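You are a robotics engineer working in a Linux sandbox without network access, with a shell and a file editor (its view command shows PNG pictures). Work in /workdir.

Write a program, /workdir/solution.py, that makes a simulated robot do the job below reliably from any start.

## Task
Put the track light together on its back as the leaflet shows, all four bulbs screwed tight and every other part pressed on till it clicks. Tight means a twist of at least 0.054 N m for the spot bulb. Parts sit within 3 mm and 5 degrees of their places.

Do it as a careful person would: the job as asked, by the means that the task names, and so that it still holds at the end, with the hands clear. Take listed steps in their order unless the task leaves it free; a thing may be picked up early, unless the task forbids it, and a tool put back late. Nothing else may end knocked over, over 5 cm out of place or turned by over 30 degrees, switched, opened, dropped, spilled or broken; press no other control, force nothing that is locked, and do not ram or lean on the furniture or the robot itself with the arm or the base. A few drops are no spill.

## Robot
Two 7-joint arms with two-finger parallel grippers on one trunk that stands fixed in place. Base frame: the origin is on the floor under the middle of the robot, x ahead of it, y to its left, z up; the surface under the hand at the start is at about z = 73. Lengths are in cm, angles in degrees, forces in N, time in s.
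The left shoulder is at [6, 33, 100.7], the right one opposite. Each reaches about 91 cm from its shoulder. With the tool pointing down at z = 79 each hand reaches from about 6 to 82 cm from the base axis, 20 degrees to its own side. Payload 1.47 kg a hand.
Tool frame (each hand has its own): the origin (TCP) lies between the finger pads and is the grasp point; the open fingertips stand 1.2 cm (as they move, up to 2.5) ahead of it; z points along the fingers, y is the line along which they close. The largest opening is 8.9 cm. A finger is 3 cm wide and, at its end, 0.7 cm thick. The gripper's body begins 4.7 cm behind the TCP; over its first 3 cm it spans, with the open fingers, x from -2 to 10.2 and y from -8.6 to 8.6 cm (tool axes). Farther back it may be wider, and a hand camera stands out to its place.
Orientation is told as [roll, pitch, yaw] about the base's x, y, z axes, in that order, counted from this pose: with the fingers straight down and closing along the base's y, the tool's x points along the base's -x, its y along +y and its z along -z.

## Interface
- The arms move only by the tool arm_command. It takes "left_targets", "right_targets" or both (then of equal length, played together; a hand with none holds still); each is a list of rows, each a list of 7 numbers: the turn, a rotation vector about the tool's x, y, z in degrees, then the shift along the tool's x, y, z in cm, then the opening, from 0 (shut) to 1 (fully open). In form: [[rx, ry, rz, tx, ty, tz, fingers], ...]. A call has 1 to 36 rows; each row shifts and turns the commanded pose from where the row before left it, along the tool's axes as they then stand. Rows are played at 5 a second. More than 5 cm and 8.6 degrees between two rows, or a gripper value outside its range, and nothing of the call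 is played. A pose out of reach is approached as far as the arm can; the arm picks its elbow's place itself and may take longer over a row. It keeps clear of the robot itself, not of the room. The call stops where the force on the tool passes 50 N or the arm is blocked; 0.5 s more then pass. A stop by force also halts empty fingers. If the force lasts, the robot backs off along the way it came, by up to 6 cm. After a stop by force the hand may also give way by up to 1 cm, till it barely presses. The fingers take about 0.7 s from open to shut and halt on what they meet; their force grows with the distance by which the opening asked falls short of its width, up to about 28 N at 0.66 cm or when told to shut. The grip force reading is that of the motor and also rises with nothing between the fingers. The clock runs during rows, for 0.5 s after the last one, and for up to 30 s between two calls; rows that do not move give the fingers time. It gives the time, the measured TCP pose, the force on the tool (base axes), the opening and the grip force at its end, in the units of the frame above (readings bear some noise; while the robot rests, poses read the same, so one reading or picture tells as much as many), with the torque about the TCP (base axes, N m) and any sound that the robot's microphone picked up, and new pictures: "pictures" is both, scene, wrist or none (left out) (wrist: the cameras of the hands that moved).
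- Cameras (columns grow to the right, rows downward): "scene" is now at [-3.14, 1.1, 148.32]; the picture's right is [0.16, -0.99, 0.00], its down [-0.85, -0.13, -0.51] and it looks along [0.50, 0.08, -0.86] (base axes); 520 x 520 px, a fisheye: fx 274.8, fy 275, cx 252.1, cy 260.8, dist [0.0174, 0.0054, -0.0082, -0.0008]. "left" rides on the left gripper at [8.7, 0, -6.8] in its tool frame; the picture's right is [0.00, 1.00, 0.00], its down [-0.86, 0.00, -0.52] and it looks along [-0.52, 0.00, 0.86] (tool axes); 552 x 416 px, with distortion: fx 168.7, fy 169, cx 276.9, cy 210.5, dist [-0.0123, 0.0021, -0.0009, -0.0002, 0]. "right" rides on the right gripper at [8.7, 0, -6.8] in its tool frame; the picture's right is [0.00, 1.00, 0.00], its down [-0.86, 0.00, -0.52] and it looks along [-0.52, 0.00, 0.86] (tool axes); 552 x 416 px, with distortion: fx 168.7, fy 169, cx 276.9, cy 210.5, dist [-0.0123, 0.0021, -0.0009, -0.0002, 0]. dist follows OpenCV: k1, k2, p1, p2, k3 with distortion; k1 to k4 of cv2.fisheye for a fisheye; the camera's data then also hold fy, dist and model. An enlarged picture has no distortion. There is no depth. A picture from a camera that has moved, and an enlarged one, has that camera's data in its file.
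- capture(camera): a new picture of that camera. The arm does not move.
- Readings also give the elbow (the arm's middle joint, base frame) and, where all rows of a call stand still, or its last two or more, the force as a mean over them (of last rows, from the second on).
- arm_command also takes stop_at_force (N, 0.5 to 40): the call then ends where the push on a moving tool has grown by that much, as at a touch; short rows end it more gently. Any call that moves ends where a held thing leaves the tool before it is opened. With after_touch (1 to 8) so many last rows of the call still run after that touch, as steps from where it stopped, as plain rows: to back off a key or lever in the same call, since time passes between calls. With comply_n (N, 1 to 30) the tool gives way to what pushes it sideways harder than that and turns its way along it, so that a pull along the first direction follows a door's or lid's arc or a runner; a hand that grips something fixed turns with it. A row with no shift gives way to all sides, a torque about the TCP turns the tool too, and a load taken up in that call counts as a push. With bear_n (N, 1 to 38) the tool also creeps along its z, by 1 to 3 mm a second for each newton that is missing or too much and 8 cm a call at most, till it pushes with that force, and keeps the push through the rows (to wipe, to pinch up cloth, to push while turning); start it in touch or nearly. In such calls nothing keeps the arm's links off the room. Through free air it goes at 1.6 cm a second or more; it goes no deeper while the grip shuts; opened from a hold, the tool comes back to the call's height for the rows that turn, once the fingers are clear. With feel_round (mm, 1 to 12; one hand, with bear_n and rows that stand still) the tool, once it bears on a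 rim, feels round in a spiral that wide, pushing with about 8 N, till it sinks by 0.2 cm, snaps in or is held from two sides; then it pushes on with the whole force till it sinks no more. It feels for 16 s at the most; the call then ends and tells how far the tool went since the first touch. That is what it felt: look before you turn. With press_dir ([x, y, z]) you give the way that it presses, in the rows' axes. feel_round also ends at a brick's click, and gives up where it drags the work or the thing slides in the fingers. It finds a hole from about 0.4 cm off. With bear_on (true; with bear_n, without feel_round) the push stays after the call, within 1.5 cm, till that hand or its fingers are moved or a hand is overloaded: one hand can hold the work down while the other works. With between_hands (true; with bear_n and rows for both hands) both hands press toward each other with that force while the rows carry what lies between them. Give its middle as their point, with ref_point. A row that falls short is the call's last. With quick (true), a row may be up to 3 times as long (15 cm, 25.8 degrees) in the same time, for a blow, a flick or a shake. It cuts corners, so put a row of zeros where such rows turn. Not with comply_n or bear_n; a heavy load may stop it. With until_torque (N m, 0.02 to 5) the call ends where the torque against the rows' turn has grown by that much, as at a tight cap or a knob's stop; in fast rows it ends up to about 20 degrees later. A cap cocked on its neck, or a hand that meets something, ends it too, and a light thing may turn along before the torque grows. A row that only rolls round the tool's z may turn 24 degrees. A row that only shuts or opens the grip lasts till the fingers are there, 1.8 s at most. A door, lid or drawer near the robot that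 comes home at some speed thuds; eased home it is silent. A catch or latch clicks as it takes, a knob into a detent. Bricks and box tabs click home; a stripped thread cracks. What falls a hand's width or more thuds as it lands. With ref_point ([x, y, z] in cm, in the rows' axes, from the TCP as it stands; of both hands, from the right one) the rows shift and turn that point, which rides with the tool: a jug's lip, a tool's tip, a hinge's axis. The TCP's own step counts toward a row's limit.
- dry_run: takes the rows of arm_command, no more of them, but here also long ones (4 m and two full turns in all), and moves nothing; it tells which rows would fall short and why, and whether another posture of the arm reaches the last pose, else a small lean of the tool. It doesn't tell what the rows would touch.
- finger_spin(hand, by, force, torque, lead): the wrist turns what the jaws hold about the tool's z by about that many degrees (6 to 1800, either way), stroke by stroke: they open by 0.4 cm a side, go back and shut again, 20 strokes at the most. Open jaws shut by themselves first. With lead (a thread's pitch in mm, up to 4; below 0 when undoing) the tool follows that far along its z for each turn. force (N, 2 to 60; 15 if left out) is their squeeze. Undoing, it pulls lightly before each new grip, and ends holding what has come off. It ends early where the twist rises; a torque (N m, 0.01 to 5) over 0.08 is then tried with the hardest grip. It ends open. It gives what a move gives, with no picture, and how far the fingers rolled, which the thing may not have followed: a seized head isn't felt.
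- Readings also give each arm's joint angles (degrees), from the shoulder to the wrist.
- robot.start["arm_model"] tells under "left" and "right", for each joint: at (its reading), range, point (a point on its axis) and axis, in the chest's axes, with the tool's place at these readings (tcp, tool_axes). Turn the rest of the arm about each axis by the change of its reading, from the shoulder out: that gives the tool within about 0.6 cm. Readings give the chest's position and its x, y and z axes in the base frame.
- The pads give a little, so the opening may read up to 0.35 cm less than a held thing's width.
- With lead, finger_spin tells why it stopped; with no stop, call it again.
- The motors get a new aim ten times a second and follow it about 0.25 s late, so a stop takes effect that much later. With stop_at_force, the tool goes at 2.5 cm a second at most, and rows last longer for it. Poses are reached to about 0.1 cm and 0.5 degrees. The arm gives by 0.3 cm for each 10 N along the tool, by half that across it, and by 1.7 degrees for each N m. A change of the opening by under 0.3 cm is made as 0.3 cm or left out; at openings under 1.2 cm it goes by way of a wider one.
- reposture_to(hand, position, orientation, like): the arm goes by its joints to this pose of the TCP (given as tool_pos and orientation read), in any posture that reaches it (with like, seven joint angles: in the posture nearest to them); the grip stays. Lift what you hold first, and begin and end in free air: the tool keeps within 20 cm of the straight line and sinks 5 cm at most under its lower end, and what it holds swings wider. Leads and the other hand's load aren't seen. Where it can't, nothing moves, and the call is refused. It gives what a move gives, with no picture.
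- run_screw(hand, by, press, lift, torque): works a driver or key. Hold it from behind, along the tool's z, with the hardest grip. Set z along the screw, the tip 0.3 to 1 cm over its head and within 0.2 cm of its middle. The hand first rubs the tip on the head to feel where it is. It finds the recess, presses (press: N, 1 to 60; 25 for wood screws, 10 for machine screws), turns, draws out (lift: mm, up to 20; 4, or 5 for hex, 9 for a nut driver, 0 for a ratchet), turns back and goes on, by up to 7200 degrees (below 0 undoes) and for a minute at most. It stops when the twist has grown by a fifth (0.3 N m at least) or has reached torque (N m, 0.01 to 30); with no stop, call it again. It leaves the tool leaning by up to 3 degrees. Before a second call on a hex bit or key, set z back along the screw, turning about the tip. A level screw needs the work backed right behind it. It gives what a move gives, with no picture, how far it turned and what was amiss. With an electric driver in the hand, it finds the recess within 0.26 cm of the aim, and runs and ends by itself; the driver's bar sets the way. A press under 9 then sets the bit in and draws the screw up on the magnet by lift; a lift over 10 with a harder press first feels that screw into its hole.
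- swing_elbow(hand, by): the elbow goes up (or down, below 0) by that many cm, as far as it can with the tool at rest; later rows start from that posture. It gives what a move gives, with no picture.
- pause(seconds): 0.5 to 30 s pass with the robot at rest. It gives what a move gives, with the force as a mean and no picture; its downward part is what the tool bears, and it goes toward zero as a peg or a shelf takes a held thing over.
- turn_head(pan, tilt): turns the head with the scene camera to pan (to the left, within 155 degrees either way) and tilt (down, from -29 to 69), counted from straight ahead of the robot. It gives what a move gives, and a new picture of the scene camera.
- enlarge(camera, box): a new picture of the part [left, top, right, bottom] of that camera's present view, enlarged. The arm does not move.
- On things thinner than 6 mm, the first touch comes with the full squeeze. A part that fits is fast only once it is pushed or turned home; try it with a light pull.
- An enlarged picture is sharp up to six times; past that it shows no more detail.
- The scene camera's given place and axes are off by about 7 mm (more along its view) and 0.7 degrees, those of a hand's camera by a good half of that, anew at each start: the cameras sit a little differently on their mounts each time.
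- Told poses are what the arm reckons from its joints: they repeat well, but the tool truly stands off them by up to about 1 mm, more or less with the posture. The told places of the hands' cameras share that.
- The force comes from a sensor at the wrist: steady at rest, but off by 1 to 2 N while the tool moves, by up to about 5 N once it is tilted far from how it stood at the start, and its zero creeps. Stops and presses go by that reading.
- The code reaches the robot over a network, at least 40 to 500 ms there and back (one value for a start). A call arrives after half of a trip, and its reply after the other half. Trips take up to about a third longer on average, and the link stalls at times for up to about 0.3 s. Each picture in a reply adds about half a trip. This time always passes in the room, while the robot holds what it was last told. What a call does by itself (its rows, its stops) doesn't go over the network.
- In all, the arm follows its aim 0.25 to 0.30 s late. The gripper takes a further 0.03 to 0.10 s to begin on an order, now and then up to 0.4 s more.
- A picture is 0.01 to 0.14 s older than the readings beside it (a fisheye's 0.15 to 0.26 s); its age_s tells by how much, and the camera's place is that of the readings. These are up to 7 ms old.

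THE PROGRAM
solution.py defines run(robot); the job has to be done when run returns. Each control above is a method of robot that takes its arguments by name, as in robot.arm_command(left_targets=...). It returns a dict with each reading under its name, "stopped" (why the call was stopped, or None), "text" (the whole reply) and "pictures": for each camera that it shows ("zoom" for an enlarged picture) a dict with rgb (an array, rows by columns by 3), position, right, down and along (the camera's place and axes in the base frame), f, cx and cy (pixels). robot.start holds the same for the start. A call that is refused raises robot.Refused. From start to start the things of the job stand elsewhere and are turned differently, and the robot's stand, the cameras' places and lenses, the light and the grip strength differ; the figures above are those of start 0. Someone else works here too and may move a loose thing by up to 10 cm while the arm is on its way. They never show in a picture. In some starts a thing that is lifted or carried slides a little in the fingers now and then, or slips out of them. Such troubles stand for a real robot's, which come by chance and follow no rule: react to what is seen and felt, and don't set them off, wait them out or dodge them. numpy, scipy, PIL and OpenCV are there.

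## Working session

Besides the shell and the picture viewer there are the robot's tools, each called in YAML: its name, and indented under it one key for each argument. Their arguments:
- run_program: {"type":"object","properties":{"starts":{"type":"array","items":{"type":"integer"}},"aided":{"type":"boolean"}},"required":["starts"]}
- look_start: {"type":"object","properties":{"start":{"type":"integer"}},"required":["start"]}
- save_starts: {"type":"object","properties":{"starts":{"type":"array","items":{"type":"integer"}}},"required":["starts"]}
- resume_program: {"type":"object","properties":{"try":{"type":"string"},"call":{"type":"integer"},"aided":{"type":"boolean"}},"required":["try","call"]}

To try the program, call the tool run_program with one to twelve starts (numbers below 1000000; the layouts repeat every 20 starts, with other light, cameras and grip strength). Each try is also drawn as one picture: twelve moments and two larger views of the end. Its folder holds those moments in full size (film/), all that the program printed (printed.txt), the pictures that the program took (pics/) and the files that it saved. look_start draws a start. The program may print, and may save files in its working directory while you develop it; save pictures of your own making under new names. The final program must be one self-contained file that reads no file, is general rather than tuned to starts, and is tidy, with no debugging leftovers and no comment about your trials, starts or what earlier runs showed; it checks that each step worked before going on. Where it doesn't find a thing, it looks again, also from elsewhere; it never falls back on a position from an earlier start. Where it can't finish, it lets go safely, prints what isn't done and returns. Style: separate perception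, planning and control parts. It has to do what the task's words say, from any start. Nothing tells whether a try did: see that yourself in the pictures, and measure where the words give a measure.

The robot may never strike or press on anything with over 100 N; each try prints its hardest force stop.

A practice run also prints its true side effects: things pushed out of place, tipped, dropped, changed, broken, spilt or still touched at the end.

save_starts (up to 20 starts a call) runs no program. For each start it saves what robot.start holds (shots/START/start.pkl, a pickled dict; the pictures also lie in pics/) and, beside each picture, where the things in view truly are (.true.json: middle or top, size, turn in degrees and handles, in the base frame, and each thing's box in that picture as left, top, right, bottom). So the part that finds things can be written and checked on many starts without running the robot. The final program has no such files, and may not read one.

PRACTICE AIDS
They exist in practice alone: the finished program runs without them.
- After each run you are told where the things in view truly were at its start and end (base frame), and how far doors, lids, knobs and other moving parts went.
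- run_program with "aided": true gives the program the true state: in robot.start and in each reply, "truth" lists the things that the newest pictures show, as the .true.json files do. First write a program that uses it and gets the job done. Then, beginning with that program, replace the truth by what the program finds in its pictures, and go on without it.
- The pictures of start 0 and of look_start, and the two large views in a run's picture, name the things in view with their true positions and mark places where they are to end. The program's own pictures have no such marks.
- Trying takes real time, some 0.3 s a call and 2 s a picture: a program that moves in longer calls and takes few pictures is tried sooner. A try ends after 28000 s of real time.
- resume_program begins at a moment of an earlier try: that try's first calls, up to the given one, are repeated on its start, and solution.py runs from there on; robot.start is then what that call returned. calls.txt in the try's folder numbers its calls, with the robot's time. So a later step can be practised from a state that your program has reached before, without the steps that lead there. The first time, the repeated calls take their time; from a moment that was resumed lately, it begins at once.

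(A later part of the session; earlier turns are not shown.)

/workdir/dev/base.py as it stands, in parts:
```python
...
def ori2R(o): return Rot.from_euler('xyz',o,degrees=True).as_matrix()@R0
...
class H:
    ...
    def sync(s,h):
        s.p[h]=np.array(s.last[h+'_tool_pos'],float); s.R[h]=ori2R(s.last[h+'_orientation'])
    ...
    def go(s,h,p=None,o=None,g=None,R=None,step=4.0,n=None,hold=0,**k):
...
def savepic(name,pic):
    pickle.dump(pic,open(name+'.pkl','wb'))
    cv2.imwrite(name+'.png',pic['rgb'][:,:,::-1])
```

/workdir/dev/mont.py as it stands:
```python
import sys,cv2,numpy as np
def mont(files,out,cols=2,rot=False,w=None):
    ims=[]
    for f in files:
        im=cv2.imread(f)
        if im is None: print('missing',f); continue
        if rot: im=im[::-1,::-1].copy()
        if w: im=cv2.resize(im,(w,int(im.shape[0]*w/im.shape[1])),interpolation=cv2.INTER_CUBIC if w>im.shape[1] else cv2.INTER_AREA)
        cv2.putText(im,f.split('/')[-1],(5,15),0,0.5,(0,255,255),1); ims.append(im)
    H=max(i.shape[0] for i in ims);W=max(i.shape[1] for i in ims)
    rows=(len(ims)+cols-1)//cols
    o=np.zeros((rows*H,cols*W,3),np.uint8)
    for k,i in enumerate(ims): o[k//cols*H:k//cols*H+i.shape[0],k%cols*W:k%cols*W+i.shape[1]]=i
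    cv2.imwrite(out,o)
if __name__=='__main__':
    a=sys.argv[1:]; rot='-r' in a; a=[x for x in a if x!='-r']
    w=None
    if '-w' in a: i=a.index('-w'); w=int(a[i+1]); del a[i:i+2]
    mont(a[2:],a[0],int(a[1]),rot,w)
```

View /workdir/pics/m1.png

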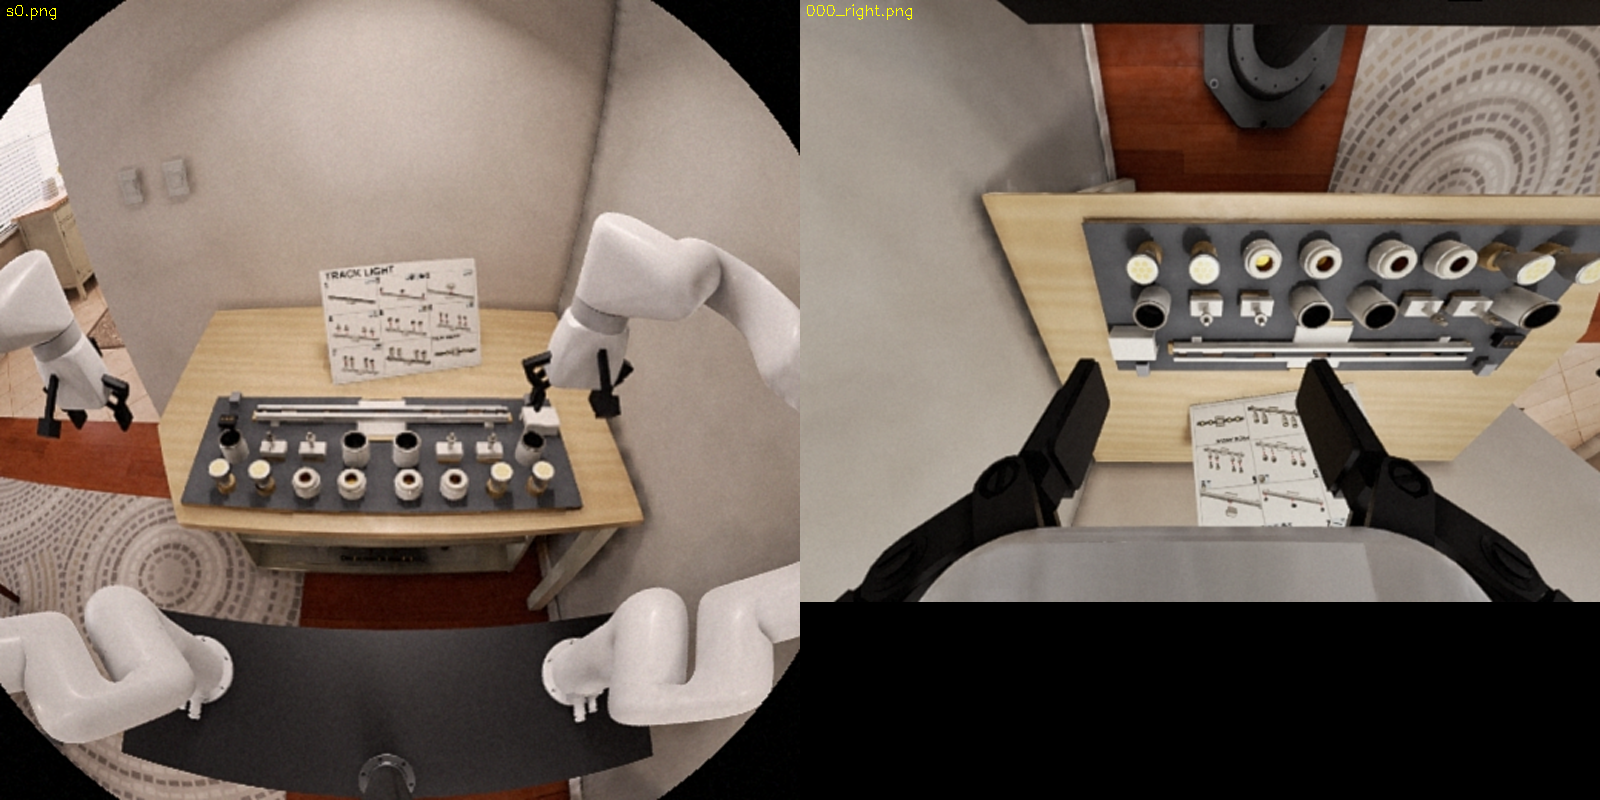

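```bash
cd /workdir; cat > dev/kin.py <<'EOF'
import numpy as np
from scipy.spatial.transform import Rotation as Rot
from scipy.optimize import least_squares
def fk(m,q,chest=(0,0,100.68)):
    R=np.eye(3);t=np.zeros(3);pts=[];axs=[]
    for i in range(7):
        p=R@np.array(m['point'][i])+t;a=R@np.array(m['axis'][i]);a/=np.linalg.norm(a)
        Q=Rot.from_rotvec(a*np.radians(q[i]-m['at'][i])).as_matrix()
        R=Q@R;t=Q@(t-p)+p;pts.append(p+chest);axs.append(a)
    return R@np.array(m['tcp'])+t+chest,R@np.array(m['tool_axes']).T,np.array(pts),np.array(axs)
def ik(m,p,R,q0):
    def res(q):
        P,Q,_,_=fk(m,q)
        return np.r_[P-p,Rot.from_matrix(Q@R.T).as_rotvec()*30,0.05*q[2]]
    return least_squares(res,q0).x
EOF
python3 - <<'EOF'
import sys; sys.path.insert(0,'dev')
from kin import *; from base import *
for s in [0,2,5,9,12,15,17,18]:
    d=pickle.load(open(f'shots/{s}/start.pkl','rb')); m=d['arm_model']['right']
    q0=np.array(m['at'])
    q=ik(m,np.array([48,-25,106.]),ori2R([0,0,-90]),[10,-5,0,110,0,75,-80])
    out=[]
    for t in np.linspace(0,1,11):
        P,R,pts,ax=fk(m,q0+(q-q0)*t); out.append(round((pts[3]-10*ax[3])[1],1))
    print(s,np.round(q,1),[float(o) for o in out])
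m=d['arm_model']['right']
for p in [(70.8,-35.8,79),(63.5,-36.6,79),(45.5,-31.8,82),(67,1.7,79),(67,-27,92),(45.5,-4,80),(67,-27,105),(67,10,105)]:
    q=ik(m,np.array(p),ori2R([0,0,-90]),[10,-5,0,110,0,75,-80]);P,R,pts,ax=fk(m,q)
    print(p,np.round(q,1),np.round(P,1),np.round(pts[3],1))
m=d['arm_model']['left']
for p in [(48,25,106),(70.8,39,79),(67,1.7,79),(67,1.7,100)]:
    q=ik(m,np.array(p),ori2R([0,0,90]),[10,-5,0,110,0,75,-80]);P,R,pts,ax=fk(m,q)
    print(p,np.round(q,1),np.round(P,1),np.round(pts[3],1))
EOF
cat dev/base.py > solution.py; cat >> solution.py <<'EOF'
def px(pic,P):
    d=np.array(P)-pic['position']; z=d@pic['along']
    return pic['cx']+pic['f']*(d@pic['right'])/z, pic['cy']+pic['f']*(d@pic['down'])/z
def zoom(robot,cam,pic,P,half,name,r0=None):
    u,v=px(pic,P)
    b=[max(0,u-half),max(0,v-half*0.75),min(551,u+half),min(415,v+half*0.75)]
    try:
        r=robot.enlarge(camera=cam,box=[int(x) for x in b]); z=r['pictures']['zoom']
        z['tool_p']=r0[cam+'_tool_pos'];z['tool_o']=r0[cam+'_orientation'];z['q']=r0[cam+'_joint angles']; z['raw']={k:v for k,v in pic.items() if k!='rgb'}
        savepic(name,z)
    except robot.Refused as e: print('refused',name,e)
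def shot(h,robot,hand,name,p,o,zs=()):
    h.go(hand,p,o,hold=2)
    r=robot.capture(camera=hand); pic=r['pictures'][hand]
    r0=r if hand+'_tool_pos' in r else h.last
    pic['tool_p']=r0[hand+'_tool_pos'];pic['tool_o']=r0[hand+'_orientation'];pic['q']=r0[hand+'_joint angles']
    print(name,r0[hand+'_elbow'],r0[hand+'_joint angles'],r0[hand+'_tool_pos'],list(r.keys()) if name=='c0' else '')
    savepic(name,pic)
    for i,(P,half) in enumerate(zs): zoom(robot,hand,pic,P,half,f'{name}z{i}',r0)
def run(robot):
    h=H(robot)
    r=robot.reposture_to(hand='right',position=[48,-25,106],orientation=[0,0,-90],like=[11,-5,0,110,0,75,-79]); print(r['text']); h.last=r; h.sync('right')
    r=robot.reposture_to(hand='left',position=[48,25,106],orientation=[0,0,90],like=[11,-5,0,110,0,75,-79]); print(r['text']); h.last=r; h.sync('left')
    B=[45.5,30.7,81.9]
    for k,(p,o) in enumerate([([47,32,92],[0,0,90]),([47,32,104],[0,0,90]),([47,32,92],[0,0,180]),([47,32,92],[0,0,20]),([47,36,94],[0,20,90]),([47,26,92],[0,-20,90]),([42,32,94],[20,0,90]),([52,32,94],[-20,0,90])]):
        shot(h,robot,'left',f'c{k}',p,o,[(B,110)])
    for k,y in enumerate([38,28,18,8]):
        shot(h,robot,'left',f't{k}',[67,y,88],[0,0,90],[([67,y-7,77],60)])
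    shot(h,robot,'left',f't4',[67,10,100],[0,0,90],[([67,1.7,77],70)])
    shot(h,robot,'left',f't5',[58,25,90],[0,-35,0],[([67,25,77],90),([70.8,39.2,76],50)])
    h.go('left',[48,30,106],[0,0,90])
    for k,y in enumerate([-36,-24,-6]):
        shot(h,robot,'right',f'r{k}',[67,y,90],[0,0,-90],[([67,y+5,77],60)])
    shot(h,robot,'right',f'r3',[45,-32,92],[0,0,-90])
    shot(h,robot,'right',f'r4',[55,-32,110],[0,0,-90])
EOF
```

```text
0 [ 10.8 -10.1   0.  112.4   0.   77.6 -79.2] [-55.1, -54.1, -52.9, -51.5, -50.0, -48.5, -47.1, -45.7, -44.5, -43.5, -42.8]
2 [ 10.8 -10.1  -0.  112.4  -0.   77.6 -79.2] [-26.7, -28.9, -31.1, -33.4, -35.6, -37.6, -39.3, -40.7, -41.8, -42.5, -42.8]
5 [ 10.8 -10.1  -0.  112.4   0.   77.6 -79.2] [-43.0, -42.9, -42.8, -42.7, -42.7, -42.6, -42.6, -42.6, -42.7, -42.7, -42.8]
9 [ 10.8 -10.1   0.  112.5  -0.   77.6 -79.2] [-55.6, -54.6, -53.3, -51.8, -50.3, -48.7, -47.2, -45.8, -44.5, -43.5, -42.8]
12 [ 10.8 -10.1  -0.  112.4  -0.   77.6 -79.2] [-55.8, -54.7, -53.3, -51.9, -50.3, -48.7, -47.2, -45.8, -44.5, -43.5, -42.8]
15 [ 10.8 -10.1   0.  112.5   0.   77.6 -79.2] [-54.9, -53.4, -51.9, -50.4, -49.0, -47.6, -46.3, -45.2, -44.2, -43.4, -42.8]
17 [ 10.8 -10.1   0.  112.5  -0.   77.6 -79.2] [-26.0, -28.4, -30.8, -33.2, -35.5, -37.5, -39.3, -40.8, -41.8, -42.5, -42.8]
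18 [ 10.8 -10.1   0.  112.5   0.   77.6 -79.2] [-55.5, -54.1, -52.6, -51.0, -49.5, -48.1, -46.7, -45.5, -44.4, -43.5, -42.8]
(70.8, -35.8, 79) [ -2.5  46.3  -0.   78.9   0.   54.7 -92.5] [ 70.8 -35.8  79. ] [ 30.8 -34.1 117.1]
(63.5, -36.6, 79) [ -3.6  32.9   0.  102.1   0.   45.  -93.6] [ 63.5 -36.6  79. ] [ 26.3 -34.3 122.4]
(45.5, -31.8, 82) [  1.7   0.7  -0.  143.5   0.   35.8 -88.3] [ 45.5 -31.8  82. ] [ 11.6 -32.8 129.9]
(67, 1.7, 79) [ 29.6  60.7   0.   53.2  -0.   66.1 -60.4] [67.   1.7 79. ] [ 30.4 -19.1 110.4]
(67, -27, 92) [  5.6  30.1   0.   83.7   0.   66.2 -84.4] [ 67. -27.  92.] [ 25.1 -31.1 123.4]
(45.5, -4, 80) [ 36.3  18.3   0.  123.6   0.   38.1 -53.7] [45.5 -4.  80. ] [ 17.4 -24.6 126.9]
(67, -27, 105) [  5.6  29.8  -0.   62.8  -0.   87.4 -84.4] [ 67. -27. 105.] [ 25.  -31.1 123.5]
(67, 10, 105) [ 35.2  56.3  -0.   22.9   0.   93.1 -54.8] [ 63.5   7.5 103.1] [ 28.3 -17.3 112.6]
(48, 25, 106) [ 10.8 -10.1   0.  112.4   0.   77.6 -79.2] [ 48.  25. 106.] [  6.   33.  130.4]
(70.8, 39, 79) [ -5.3  46.8   0.   78.1  -0.   55.1 -95.3] [70.8 39.  79. ] [ 30.8  35.3 116.9]
(67, 1.7, 79) [ 27.2  55.4  -0.   62.7  -0.   61.9 -62.8] [67.   1.7 79. ] [ 30.1  20.6 113. ]
(67, 1.7, 100) [ 27.2  58.3   0.   22.9   0.   98.2 -62.8] [66.7  1.9 99.9] [ 30.6  20.4 111.6]
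```

run_program:
  starts: [0]

```text
start 0: the program ran to its end; ended at 58 s after 59 calls; force stops 0; side effects: none; picture: runs/005_start0/film.png
truly, at the start (base frame, cm): end stop middle [70.8, 39.2, 76.2], turned -90.0 degrees; track adapter middle [54.5, 25.7, 78.8], turned -90.0 degrees; track adapter middle [54.5, -13.3, 78.8], turned -90.0 degrees; track adapter middle [54.5, -22.3, 78.8], turned -90.0 degrees; end stop middle [70.8, -35.8, 76.2], turned -90.0 degrees; lamp holder middle [45.5, 16.9, 77.2], turned -90.0 degrees; lamp holder middle [45.5, -4.1, 77.2], turned -90.0 degrees; power connector middle [63.0, 39.2, 76.2], turned -90.0 degrees; lamp holder middle [45.5, -13.5, 77.2], turned -90.0 degrees; spot bulb middle [45.5, 35.2, 78.3], turned -90.0 degrees; connector cover middle [63.5, -36.6, 76.9], turned -90.0 degrees; spot bulb middle [45.5, -22.8, 78.3], turned -90.0 degrees; spot bulb middle [45.5, -31.8, 78.3], turned -90.0 degrees; lamp shade middle [54.5, 35.2, 77.7], turned -90.0 degrees; track adapter middle [54.5, 16.7, 78.8], turned -90.0 degrees; lamp shade middle [54.5, -3.8, 77.7], turned -90.0 degrees
truly, at the end (base frame, cm): end stop middle [70.8, 39.2, 76.2], turned -90.0 degrees; track adapter middle [54.5, 25.7, 78.8], turned -90.0 degrees; track adapter middle [54.5, -13.3, 78.8], turned -90.0 degrees; track adapter middle [54.5, -22.3, 78.8], turned -90.0 degrees; end stop middle [70.8, -35.8, 76.2], turned -90.0 degrees; lamp holder middle [45.5, 16.9, 77.2], turned -90.0 degrees; lamp holder middle [45.5, -4.1, 77.2], turned -90.0 degrees; power connector middle [63.0, 39.2, 76.2], turned -90.0 degrees; lamp holder middle [45.5, -13.5, 77.2], turned -90.0 degrees; spot bulb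 middle [45.5, 35.2, 78.3], turned -90.0 degrees; connector cover middle [63.5, -36.6, 76.9], turned -90.0 degrees; spot bulb middle [45.5, -22.8, 78.3], turned -90.0 degrees; spot bulb middle [45.5, -31.8, 78.3], turned -90.0 degrees; lamp shade middle [54.5, 35.2, 77.7], turned -90.0 degrees; track adapter middle [54.5, 16.7, 78.8], turned -90.0 degrees; lamp shade middle [54.5, -3.8, 77.7], turned -90.0 degrees
, 122.71] [-0.6, 32.2, -5.3, 87.5, 3.4, 60.7, -96.5] [66.91, 37.97, 87.85] 
go left [67. 28. 88.] -> [66.95, 27.97, 87.88] [0.2, 0.2, 90.3] F [-0.5, -0.3, 0.2] T [0.04, -0.08, 0.0] w 8.89 0.0 stop None t 32.1
t1 [25.9, 30.89, 122.71] [6.8, 32.1, -2.8, 87.5, 1.9, 60.7, -86.2] [66.95, 27.97, 87.88] 
go left [67. 18. 88.] -> [66.97, 17.94, 87.94] [0.2, 0.2, 90.3] F [-0.2, -0.5, 0.4] T [0.07, -0.04, 0.0] w 8.89 0.0 stop None t 34.1
t2 [26.71, 27.8, 121.5] [14.1, 35.5, -0.5, 81.9, 0.6, 62.8, -76.2] [66.97, 17.94, 87.94] 
go left [67.  8. 88.] -> [66.97, 7.98, 87.93] [0.2, 0.2, 90.2] F [0.5, 0.0, 0.0] T [-0.01, 0.07, 0.0] w 8.89 0.0 stop None t 36.0
t3 [28.12, 24.21, 118.59] [21.3, 42.8, 1.4, 69.8, -0.8, 67.6, -67.1] [66.97, 7.98, 87.93] 
go left [ 67.  10. 100.] -> [66.95, 10.05, 99.93] [0.2, 0.2, 90.3] F [-0.5, -0.5, 0.2] T [0.08, -0.08, 0.0] w 8.89 0.0 stop None t 38.2
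t4 [27.41, 25.2, 119.81] [19.6, 39.9, 1.8, 55.0, -0.9, 85.3, -68.7] [66.95, 10.05, 99.93] 
go left [58. 25. 90.] -> [57.93, 25.02, 89.95] [-0.1, -34.9, 0.3] F [-0.4, -0.3, -0.1] T [0.04, -0.06, 0.04] w 8.89 0.0 stop None t 42.0
t5 [12.61, 32.41, 129.7] [6.8, 2.8, -2.5, 139.9, -42.7, 3.5, -133.5] [57.93, 25.02, 89.95] 
go left [ 48.  30. 106.] -> [47.9, 29.97, 105.97] [0.0, 0.1, 90.1] F [-0.2, 0.2, 0.2] T [-0.01, -0.03, 0.0] w 8.89 0.0 stop None t 45.5
go right [ 67. -36.  90.] -> [67.05, -35.99, 90.15] [0.3, -0.2, -89.9] F [-0.3, -0.4, 0.0] T [0.06, -0.04, 0.0] w 8.89 0.0 stop None t 48.0
r0 [25.39, -32.91, 123.32] [1.9, 30.5, -6.0, 86.4, 3.2, 63.0, -94.7] [67.05, -35.99, 90.15] 
go right [ 67. -24.  90.] -> [67.04, -24.02, 90.14] [0.3, -0.2, -90.0] F [-0.4, 0.0, 0.2] T [0.02, -0.07, 0.01] w 8.89 0.0 stop None t 49.9
r1 [25.51, -29.61, 122.89] [10.7, 31.6, -2.9, 84.5, 1.4, 63.7, -82.4] [67.04, -24.02, 90.14] 
go right [67. -6. 90.] -> [66.95, -5.97, 90.09] [0.3, -0.2, -89.9] F [-0.1, -0.3, -0.2] T [0.05, -0.03, 0.01] w 8.89 0.0 stop None t 52.3
r2 [28.0, -23.3, 118.19] [23.5, 43.8, 0.9, 64.6, -1.0, 71.4, -65.7] [66.95, -5.97, 90.09] 
go right [ 45. -32.  92.] -> [45.06, -32.01, 92.02] [0.3, -0.2, -90.0] F [0.3, -0.2, 0.3] T [0.03, 0.05, -0.01] w 8.89 0.1 stop None t 55.5
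r3 [5.11, -33.99, 130.41] [11.1, -12.1, -9.3, 137.8, -2.6, 53.9, -86.4] [45.06, -32.01, 92.02] 
go right [ 55. -32. 110.] -> [54.99, -31.99, 110.12] [0.3, -0.2, -89.9] F [-0.5, -0.3, 0.0] T [0.04, -0.08, 0.0] w 8.89 0.1 stop None t 58.0
r4 [12.5, -32.68, 129.7] [10.7, 2.6, -9.7, 92.0, 0.2, 85.2, -89.1] [54.99, -31.99, 110.12]
```

```bash
cd /workdir; R=runs/005_start0; head -45 $R/printed.txt | cut -c1-200; python3 dev/mont.py pics/m1.png 3 $R/c0.png $R/c0z0.png $R/c2.png $R/t0.png $R/t0z0.png $R/t1z0.png $R/t2z0.png $R/t3z0.png $R/t4z0.png $R/t5z0.png $R/t5z1.png $R/r0.png
```

```text
t: 2.1
left_tool_pos: [44.35, 13.26, 102.47]
left_orientation: [0.0, 0.0, 0.1]
left_force: [-0.6, -0.5, 0.6]
left_wrist_torque: [0.08, -0.1, 0.0]
left_gripper_width: 8.89
left_grip_force: 0.1
left_joint angles: [46.7, -9.6, -18.1, 117.2, -3.1, 71.9, -150.1]
left_elbow: [7.18, 34.11, 130.39]
right_tool_pos: [48.02, -25.03, 105.94]
right_orientation: [-0.2, 0.2, -90.1]
right_force: [-0.3, 0.3, 0.4]
right_wrist_torque: [-0.03, -0.04, 0.0]
right_gripper_width: 8.89
right_grip_force: 0.1
right_joint angles: [11.5, -10.0, -0.8, 112.4, 0.1, 77.6, -79.3]
right_elbow: [6.12, -33.09, 130.51]
chest position: [0.02, 0.01, 100.68]
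chest axes: [[1.0, 0.0001, 0.0], [-0.0001, 1.0, -0.0001], [0.0, 0.0001, 1.0]]
head pan, tilt: [8.9, 59.4]
t: 4.4
left_tool_pos: [48.04, 25.01, 106.04]
left_orientation: [-0.1, -0.2, 89.9]
left_force: [-0.2, -0.1, 0.0]
left_wrist_torque: [0.03, -0.03, 0.0]
left_gripper_width: 8.89
left_grip_force: 0.0
left_joint angles: [11.4, -10.1, -0.5, 112.4, -0.3, 77.6, -79.1]
left_elbow: [6.1, 33.02, 130.5]
right_tool_pos: [47.99, -25.04, 105.97]
right_orientation: [-0.1, 0.2, -89.9]
right_force: [-0.3, 0.2, 0.6]
right_wrist_torque: [-0.04, -0.02, 0.0]
right_gripper_width: 8.89
right_grip_force: 0.1
right_joint angles: [11.6, -10.1, -0.9, 112.5, 0.1, 77.6, -79.4]
right_elbow: [6.12, -33.09, 130.51]
chest position: [0.02, 0.0, 100.68]
chest axes: [[1.0, 0.0, 0.0], [0.0, 1.0, 0.0], [0.0, 0.0, 1.0]]
head pan, tilt: [8.9, 59.4]
go left [47. 32. 92.] -> [46.91, 31.93, 91.9] [0.1, 0.4, 90.0] F [-0.3, -0.4, 0.1] T [0.06, -0.04, 0.01] w 8.89 0.0 stop None t 6.2
c0 [7.1, 33.39, 130.41] [7.6, -8.1, -6.2, 134.0, -0.6, 54.2, -88.1] [46.91, 31.93, 91.9] ['stopped', 'text', 'taken', 'pictures']
go left [ 47.  32. 104.] -> [46.9, 31.94, 103.92] [0.1, 0.4, 90.0] F [-0.3, -0.6, 0.3] T [0.09, -0.05, 0.0] w 8.89 0.0 stop None t 8.2
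c1 [4.3, 33.79, 130.42] [7.7, -13.5, -5.8, 119.2, -1.0, 74.4, -87.6] [46.9, 31.94, 103.92] 
go left [47. 32. 92.] -> [46.86, 31.96, 91.94] [0.1, 0.1, -179.9] F [-0.3, -0.4, 0.2] T [0.07, -0.05, 0.0] w 8.89 0.2 stop None t 11.9
```

View /workdir/pics/m1.png

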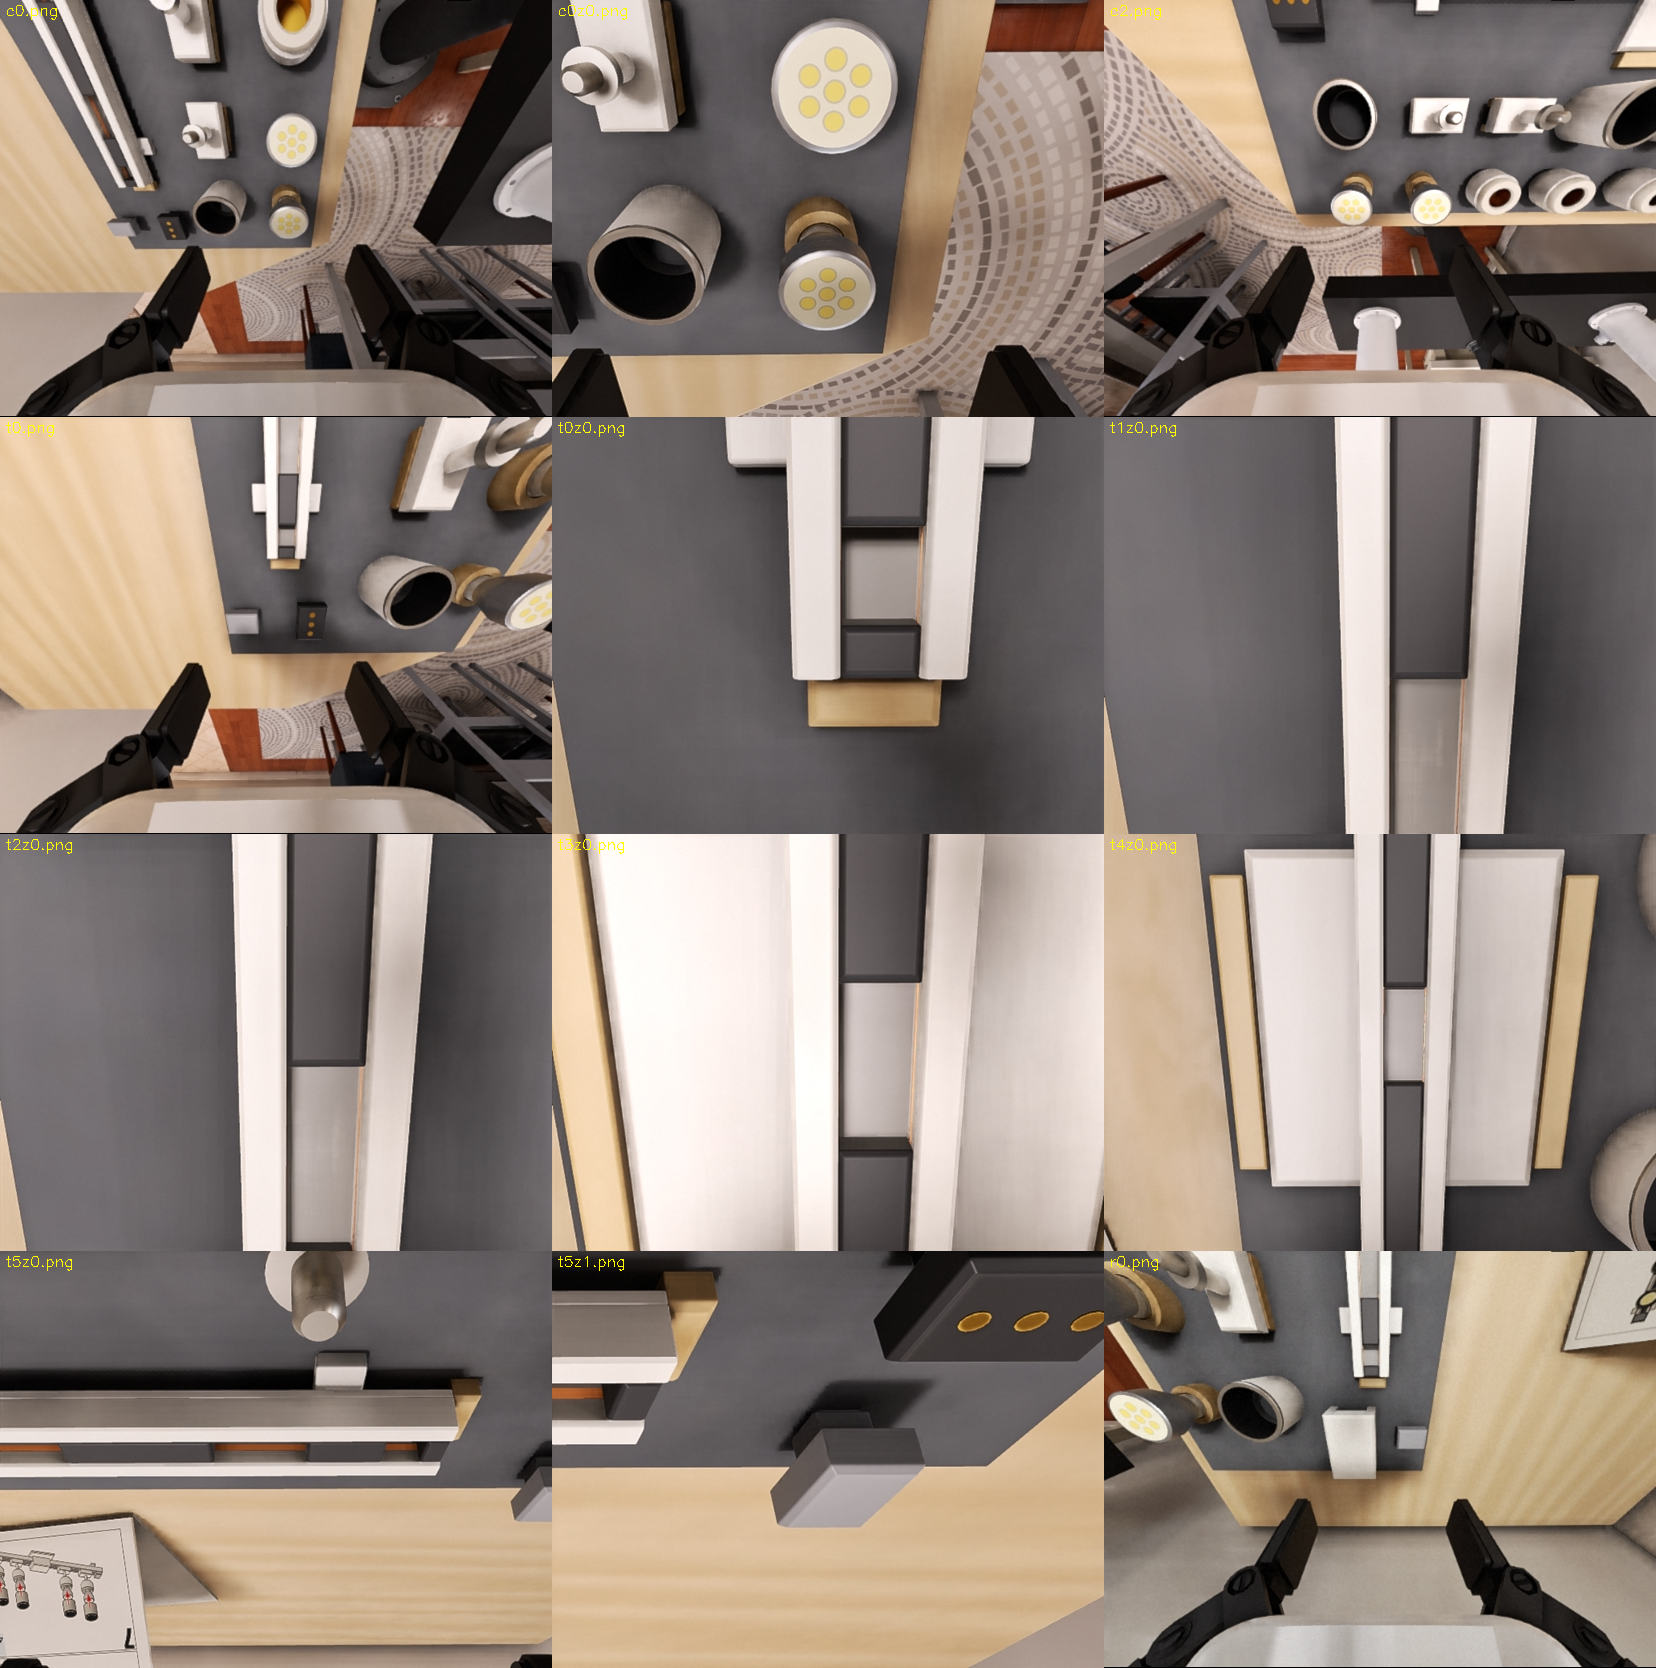

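```bash
cd /workdir
python3 - <<'EOF'
import sys; sys.path.insert(0,'dev')
from base import *
import glob
np.set_printoptions(precision=3,suppress=True,linewidth=150)
def mount(pic,p,o):
    R=ori2R(o); C=np.c_[pic['right'],pic['down'],pic['along']]
    return R.T@(pic['position']-np.array(p)), (R.T@C)[:,2],(R.T@C)[:,0]
for s in range(6):
    d=pickle.load(open(f'shots/{s}/start.pkl','rb'))
    for h in('left','right'): print(s,h,*mount(d['pictures'][h],d[h+'_tool_pos'],d[h+'_orientation']))
for f in sorted(glob.glob('runs/005_start0/[ctr]?.pkl')):
    p=pickle.load(open(f,'rb')); print(f[-6:],*mount(p,p['tool_p'],p['tool_o']))
p=pickle.load(open('runs/005_start0/c0z0.pkl','rb')); print({k:v for k,v in p.items() if k!='rgb'})
EOF
```

```text
0 left [ 8.61  0.01 -6.73] [-0.516  0.001  0.857] [ 0.001  1.    -0.   ]
0 right [ 8.62   0.082 -6.75 ] [-0.516  0.     0.856] [0.001 1.    0.   ]
1 left [ 8.71  -0.015 -6.72 ] [-0.517  0.001  0.856] [-0.001  1.    -0.002]
1 right [ 8.658 -0.127 -6.735] [-0.517  0.001  0.856] [-0.001  1.    -0.002]
2 left [ 8.632  0.032 -6.705] [-0.517 -0.     0.856] [0.002 1.    0.001]
2 right [ 8.25  0.09 -6.01] [-0.516 -0.001  0.856] [0.001 1.    0.001]
3 left [ 8.7   0.04 -6.73] [-0.519 -0.001  0.855] [-0.001  1.     0.001]
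3 right [ 8.726 -0.01  -6.751] [-0.519 -0.001  0.855] [-0.001  1.     0.001]
4 left [ 8.67 -0.02 -6.71] [-0.517  0.002  0.856] [ 0.002  1.    -0.001]
4 right [ 8.672  0.05  -6.745] [-0.517  0.003  0.856] [ 0.002  1.    -0.002]
5 left [ 8.68  0.03 -6.77] [-0.516  0.001  0.856] [ 0.001  1.    -0.   ]
5 right [ 8.687 -0.035 -6.76 ] [-0.516 -0.001  0.857] [-0.001  1.     0.001]
c0.pkl [ 8.687 -0.038 -6.77 ] [-0.518  0.002  0.855] [ 0.001  1.    -0.002]
c1.pkl [ 8.657 -0.038 -6.72 ] [-0.518  0.002  0.855] [ 0.     1.    -0.002]
c2.pkl [ 8.712  0.007 -6.765] [-0.519  0.     0.855] [-0.  1. -0.]
c3.pkl [ 8.624 -0.047 -6.7  ] [-0.516  0.001  0.856] [-0.     1.    -0.001]
c4.pkl [ 8.656 -0.076 -6.746] [-0.517  0.002  0.856] [ 0.001  1.    -0.002]
c5.pkl [ 8.679 -0.057 -6.726] [-0.518  0.001  0.856] [-0.001  1.    -0.001]
c6.pkl [ 8.674 -0.041 -6.746] [-0.517  0.002  0.856] [-0.     1.    -0.002]
c7.pkl [ 8.65   0.005 -6.736] [-0.517  0.     0.856] [-0.     1.    -0.001]
r0.pkl [ 8.727  0.06  -6.7  ] [-0.517 -0.002  0.856] [-0.001  1.     0.002]
r1.pkl [ 8.717  0.015 -6.71 ] [-0.517 -0.001  0.856] [0.001 1.    0.002]
r2.pkl [ 8.717  0.06  -6.73 ] [-0.517 -0.002  0.856] [-0.001  1.     0.003]
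r3.pkl [ 8.717  0.045 -6.72 ] [-0.517 -0.001  0.856] [0.001 1.    0.002]
r4.pkl [ 8.757  0.031 -6.721] [-0.517 -0.002  0.856] [-0.     1.     0.002]
t0.pkl [ 8.674 -0.041 -6.7  ] [-0.518  0.002  0.856] [-0.     1.    -0.002]
t1.pkl [ 8.664 -0.031 -6.74 ] [-0.517  0.001  0.856] [-0.     1.    -0.002]
t2.pkl [ 8.664 -0.011 -6.73 ] [-0.517  0.001  0.856] [-0.     1.    -0.002]
t3.pkl [ 8.664 -0.066 -6.73 ] [-0.518  0.003  0.856] [ 0.001  1.    -0.002]
t4.pkl [ 8.704 -0.041 -6.72 ] [-0.518  0.001  0.856] [-0.     1.    -0.002]
t5.pkl [ 8.647 -0.024 -6.727] [-0.515  0.     0.857] [ 0.  1. -0.]
{'position': array([46.96, 23.29, 98.73]), 'right': array([-1.   , -0.001,  0.004]), 'down': array([0.002, 0.859, 0.512]), 'along': array([-0.004,  0.512, -0.859]), 'f': 420.0, 'cx': 245.2, 'cy': 261.0, 'age_s': 0.047, 'tool_p': [46.91, 31.93, 91.9], 'tool_o': [0.1, 0.4, 90.0], 'q': [7.6, -8.1, -6.2, 134.0, -0.6, 54.2, -88.1], 'raw': {'position': array([46.96, 23.29, 98.73]), 'right': array([-1.   , -0.001,  0.004]), 'down': array([0.002, 0.859, 0.512]), 'along': array([-0.004,  0.512, -0.859]), 'f': 168.7, 'cx': 276.9, 'cy': 210.5, 'fy': 169.0, 'dist': array([-0.012,  0.002, -0.001, -0.   ,  0.   ]), 'model': 'radial', 'age_s': 0.031, 'tool_p': [46.91, 31.93, 91.9], 'tool_o': [0.1, 0.4, 90.0], 'q': [7.6, -8.1, -6.2, 134.0, -0.6, 54.2, -88.1]}}
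```

```bash
cd /workdir; cat > dev/cal0.py <<'EOF'
import sys; sys.path.insert(0,'dev')
from base import *
from scipy.optimize import least_squares
np.set_printoptions(precision=3,suppress=True,linewidth=150)
def cam(p,d=np.zeros(6)):
    C=np.c_[p['right'],p['down'],p['along']]; U,_,V=np.linalg.svd(C); C=U@V
    return p['position']+C@d[:3], C@Rot.from_rotvec(np.radians(d[3:6])).as_matrix()
def proj(p,P,d=np.zeros(6)):
    o,C=cam(p,d); X=(np.atleast_2d(P)-o)@C; x=X[:,0]/X[:,2];y=X[:,1]/X[:,2]
    if 'dist' in p:
        k1,k2,p1,p2,k3=p['dist'];r=x*x+y*y;s=1+k1*r+k2*r*r+k3*r**3
        x,y=x*s+2*p1*x*y+p2*(r+2*x*x),y*s+p1*(r+2*y*y)+2*p2*x*y
    return np.c_[p['cx']+p['f']*x,p['cy']+p.get('fy',p['f'])*y]
def ortho(p,c,z,half,res,d=np.zeros(6),hy=None):
    hy=hy or half
    xs=np.arange(-half,half+1e-6,res); ys=np.arange(-hy,hy+1e-6,res)
    X,Y=np.meshgrid(c[0]+xs,c[1]+ys,indexing='ij')
    uv=proj(p,np.c_[X.ravel(),Y.ravel(),np.full(X.size,z)],d).astype(np.float32).reshape(*X.shape,2)
    return cv2.remap(p['rgb'],uv[...,0],uv[...,1],cv2.INTER_CUBIC),xs+c[0],ys+c[1]
def dots(p,c):
    im,xs,ys=ortho(p,c,81.9,3,0.02); f=im.astype(float)
    yel=(f[...,0]+f[...,1])/2-f[...,2]
    m=((yel>70)&(f[...,1]>150)).astype(np.uint8)
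    n,l,st,ce=cv2.connectedComponentsWithStats(m)
    k=[i for i in range(1,n) if 500<st[i,4]<1800 and abs(st[i,2]-st[i,3])<8]
    if len(k)!=7: return None
    P=np.c_[xs[0]+ce[k,1]*0.02,ys[0]+ce[k,0]*0.02]
    return proj(p,np.r_[P.mean(0),81.9])[0]
if __name__=='__main__':
  for suffix in ('z0',''):
    obs=[]
    for k in range(8):
        p=pickle.load(open(f'runs/005_start0/c{k}{suffix}.pkl','rb'))
        for j,c in enumerate([(45.5,35.2),(45.5,26.2)]):
            u=dots(p,c)
            if u is not None: obs.append((p,j,u,k))
    def res(x): return np.concatenate([(proj(p,x[6+3*j:9+3*j],x[:6])[0]-u)/p['f']*np.linalg.norm(p['position']-x[6+3*j:9+3*j]) for p,j,u,k in obs])
    s=least_squares(res,np.r_[np.zeros(6),45.5,35.2,81.9,45.5,26.2,81.9])
    print(s.x); print([(k,j) for p,j,u,k in obs]); print(s.fun)
EOF
python3 dev/cal0.py
```

```text
[ 0.03   0.106  0.653  0.192 -0.025  0.381 45.484 35.201 81.888 45.486 26.202 81.9  ]
[(0, 1), (1, 0), (1, 1), (2, 0), (2, 1), (3, 0), (4, 0), (4, 1), (5, 0), (6, 0), (6, 1), (7, 0), (7, 1)]
[-0.01   0.012 -0.008  0.006 -0.011 -0.004  0.005 -0.011 -0.016  0.013  0.004  0.018  0.012 -0.003  0.02  -0.001  0.022 -0.003 -0.003 -0.011 -0.006
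 -0.005 -0.003  0.005 -0.003 -0.015]
[-0.013  0.058  0.674 -0.068  0.199  0.402 45.461 35.201 81.912 45.492 26.204 81.93 ]
[(0, 1), (2, 0), (2, 1), (3, 0), (5, 1), (6, 0), (7, 0), (7, 1)]
[-0.01   0.002  0.006  0.006 -0.005  0.006  0.014  0.004  0.005 -0.    -0.005 -0.008 -0.004 -0.002 -0.    -0.006]
```

```bash
cd /workdir; cat > dev/meas.py <<'EOF'
import sys; sys.path.insert(0,'dev')
from cal0 import *
D0=np.array([0.03,0.106,0.653,0.192,-0.025,0.381])
L=lambda n,r='runs/005_start0': pickle.load(open(f'{r}/{n}.pkl','rb'))
def ray(p,u,v,d=D0):
    K=np.array([[p['f'],0,p['cx']],[0,p.get('fy',p['f']),p['cy']],[0,0,1]])
    x,y=cv2.undistortPoints(np.array([[[u,v]]],float),K,p.get('dist',np.zeros(5)))[0,0]
    o,C=cam(p,d); r=C@[x,y,1]; return o,r/np.linalg.norm(r)
def hit(p,u,v,val,ax=2,d=D0):
    o,r=ray(p,u,v,d); return o+r*(val-o[ax])/r[ax]
def tri(*obs,d=D0):
    A=np.zeros((3,3));b=np.zeros(3)
    for p,u,v in obs:
        o,r=ray(p,u,v,d);M=np.eye(3)-np.outer(r,r);A+=M;b+=M@o
    return np.linalg.solve(A,b)
def grid(im,xs,ys,step=1):
    im=im[:,:,::-1].copy()
    for x in np.arange(np.ceil(xs[0]),xs[-1],step):
        r=int(round((x-xs[0])/(xs[1]-xs[0]))); cv2.line(im,(0,r),(12,r),(0,255,0),1); cv2.putText(im,f'{x:g}',(14,r+4),0,0.35,(0,255,0),1)
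    for y in np.arange(np.ceil(ys[0]),ys[-1],step):
        c=int(round((y-ys[0])/(ys[1]-ys[0]))); cv2.line(im,(c,0),(c,12),(0,255,0),1); cv2.putText(im,f'{y:g}',(c-6,24),0,0.35,(0,255,0),1)
    return im
EOF
python3 - <<'EOF'
import sys; sys.path.insert(0,'dev')
from meas import *
a=L('t0z0');b=L('t5z0');t4=L('t4z0')
# rail end corners (near rail = robot side is right in t0z0)
print('near rail outer top end',tri((a,968-552,679-417),(b,458,1438-1251)))
print('far rail outer top end',tri((a,793-552,679-417),(b,436,1474-1251)))
print('foot corner',tri((a,1030-552,464-417),(b,366,1353-1251)))
for z in (77.0,77.2,77.4): print(z,hit(a,968-552,679-417,z),hit(a,793-552,679-417,z),hit(b,458,1438-1251,z),hit(b,436,1474-1251,z))
EOF
```

```text
near rail outer top end [64.272 32.147 77.95 ]
far rail outer top end [67.708 32.266 77.405]
foot corner [62.841 28.494 74.934]
77.0 [64.104 32.315 77.   ] [67.731 32.308 77.   ] [65.548 32.668 77.   ] [68.336 32.515 77.   ]
77.2 [64.138 32.285 77.2  ] [67.723 32.278 77.2  ] [65.279 32.552 77.2  ] [68.025 32.402 77.2  ]
77.4 [64.171 32.255 77.4  ] [67.714 32.248 77.4  ] [65.011 32.437 77.4  ] [67.715 32.289 77.4  ]
```

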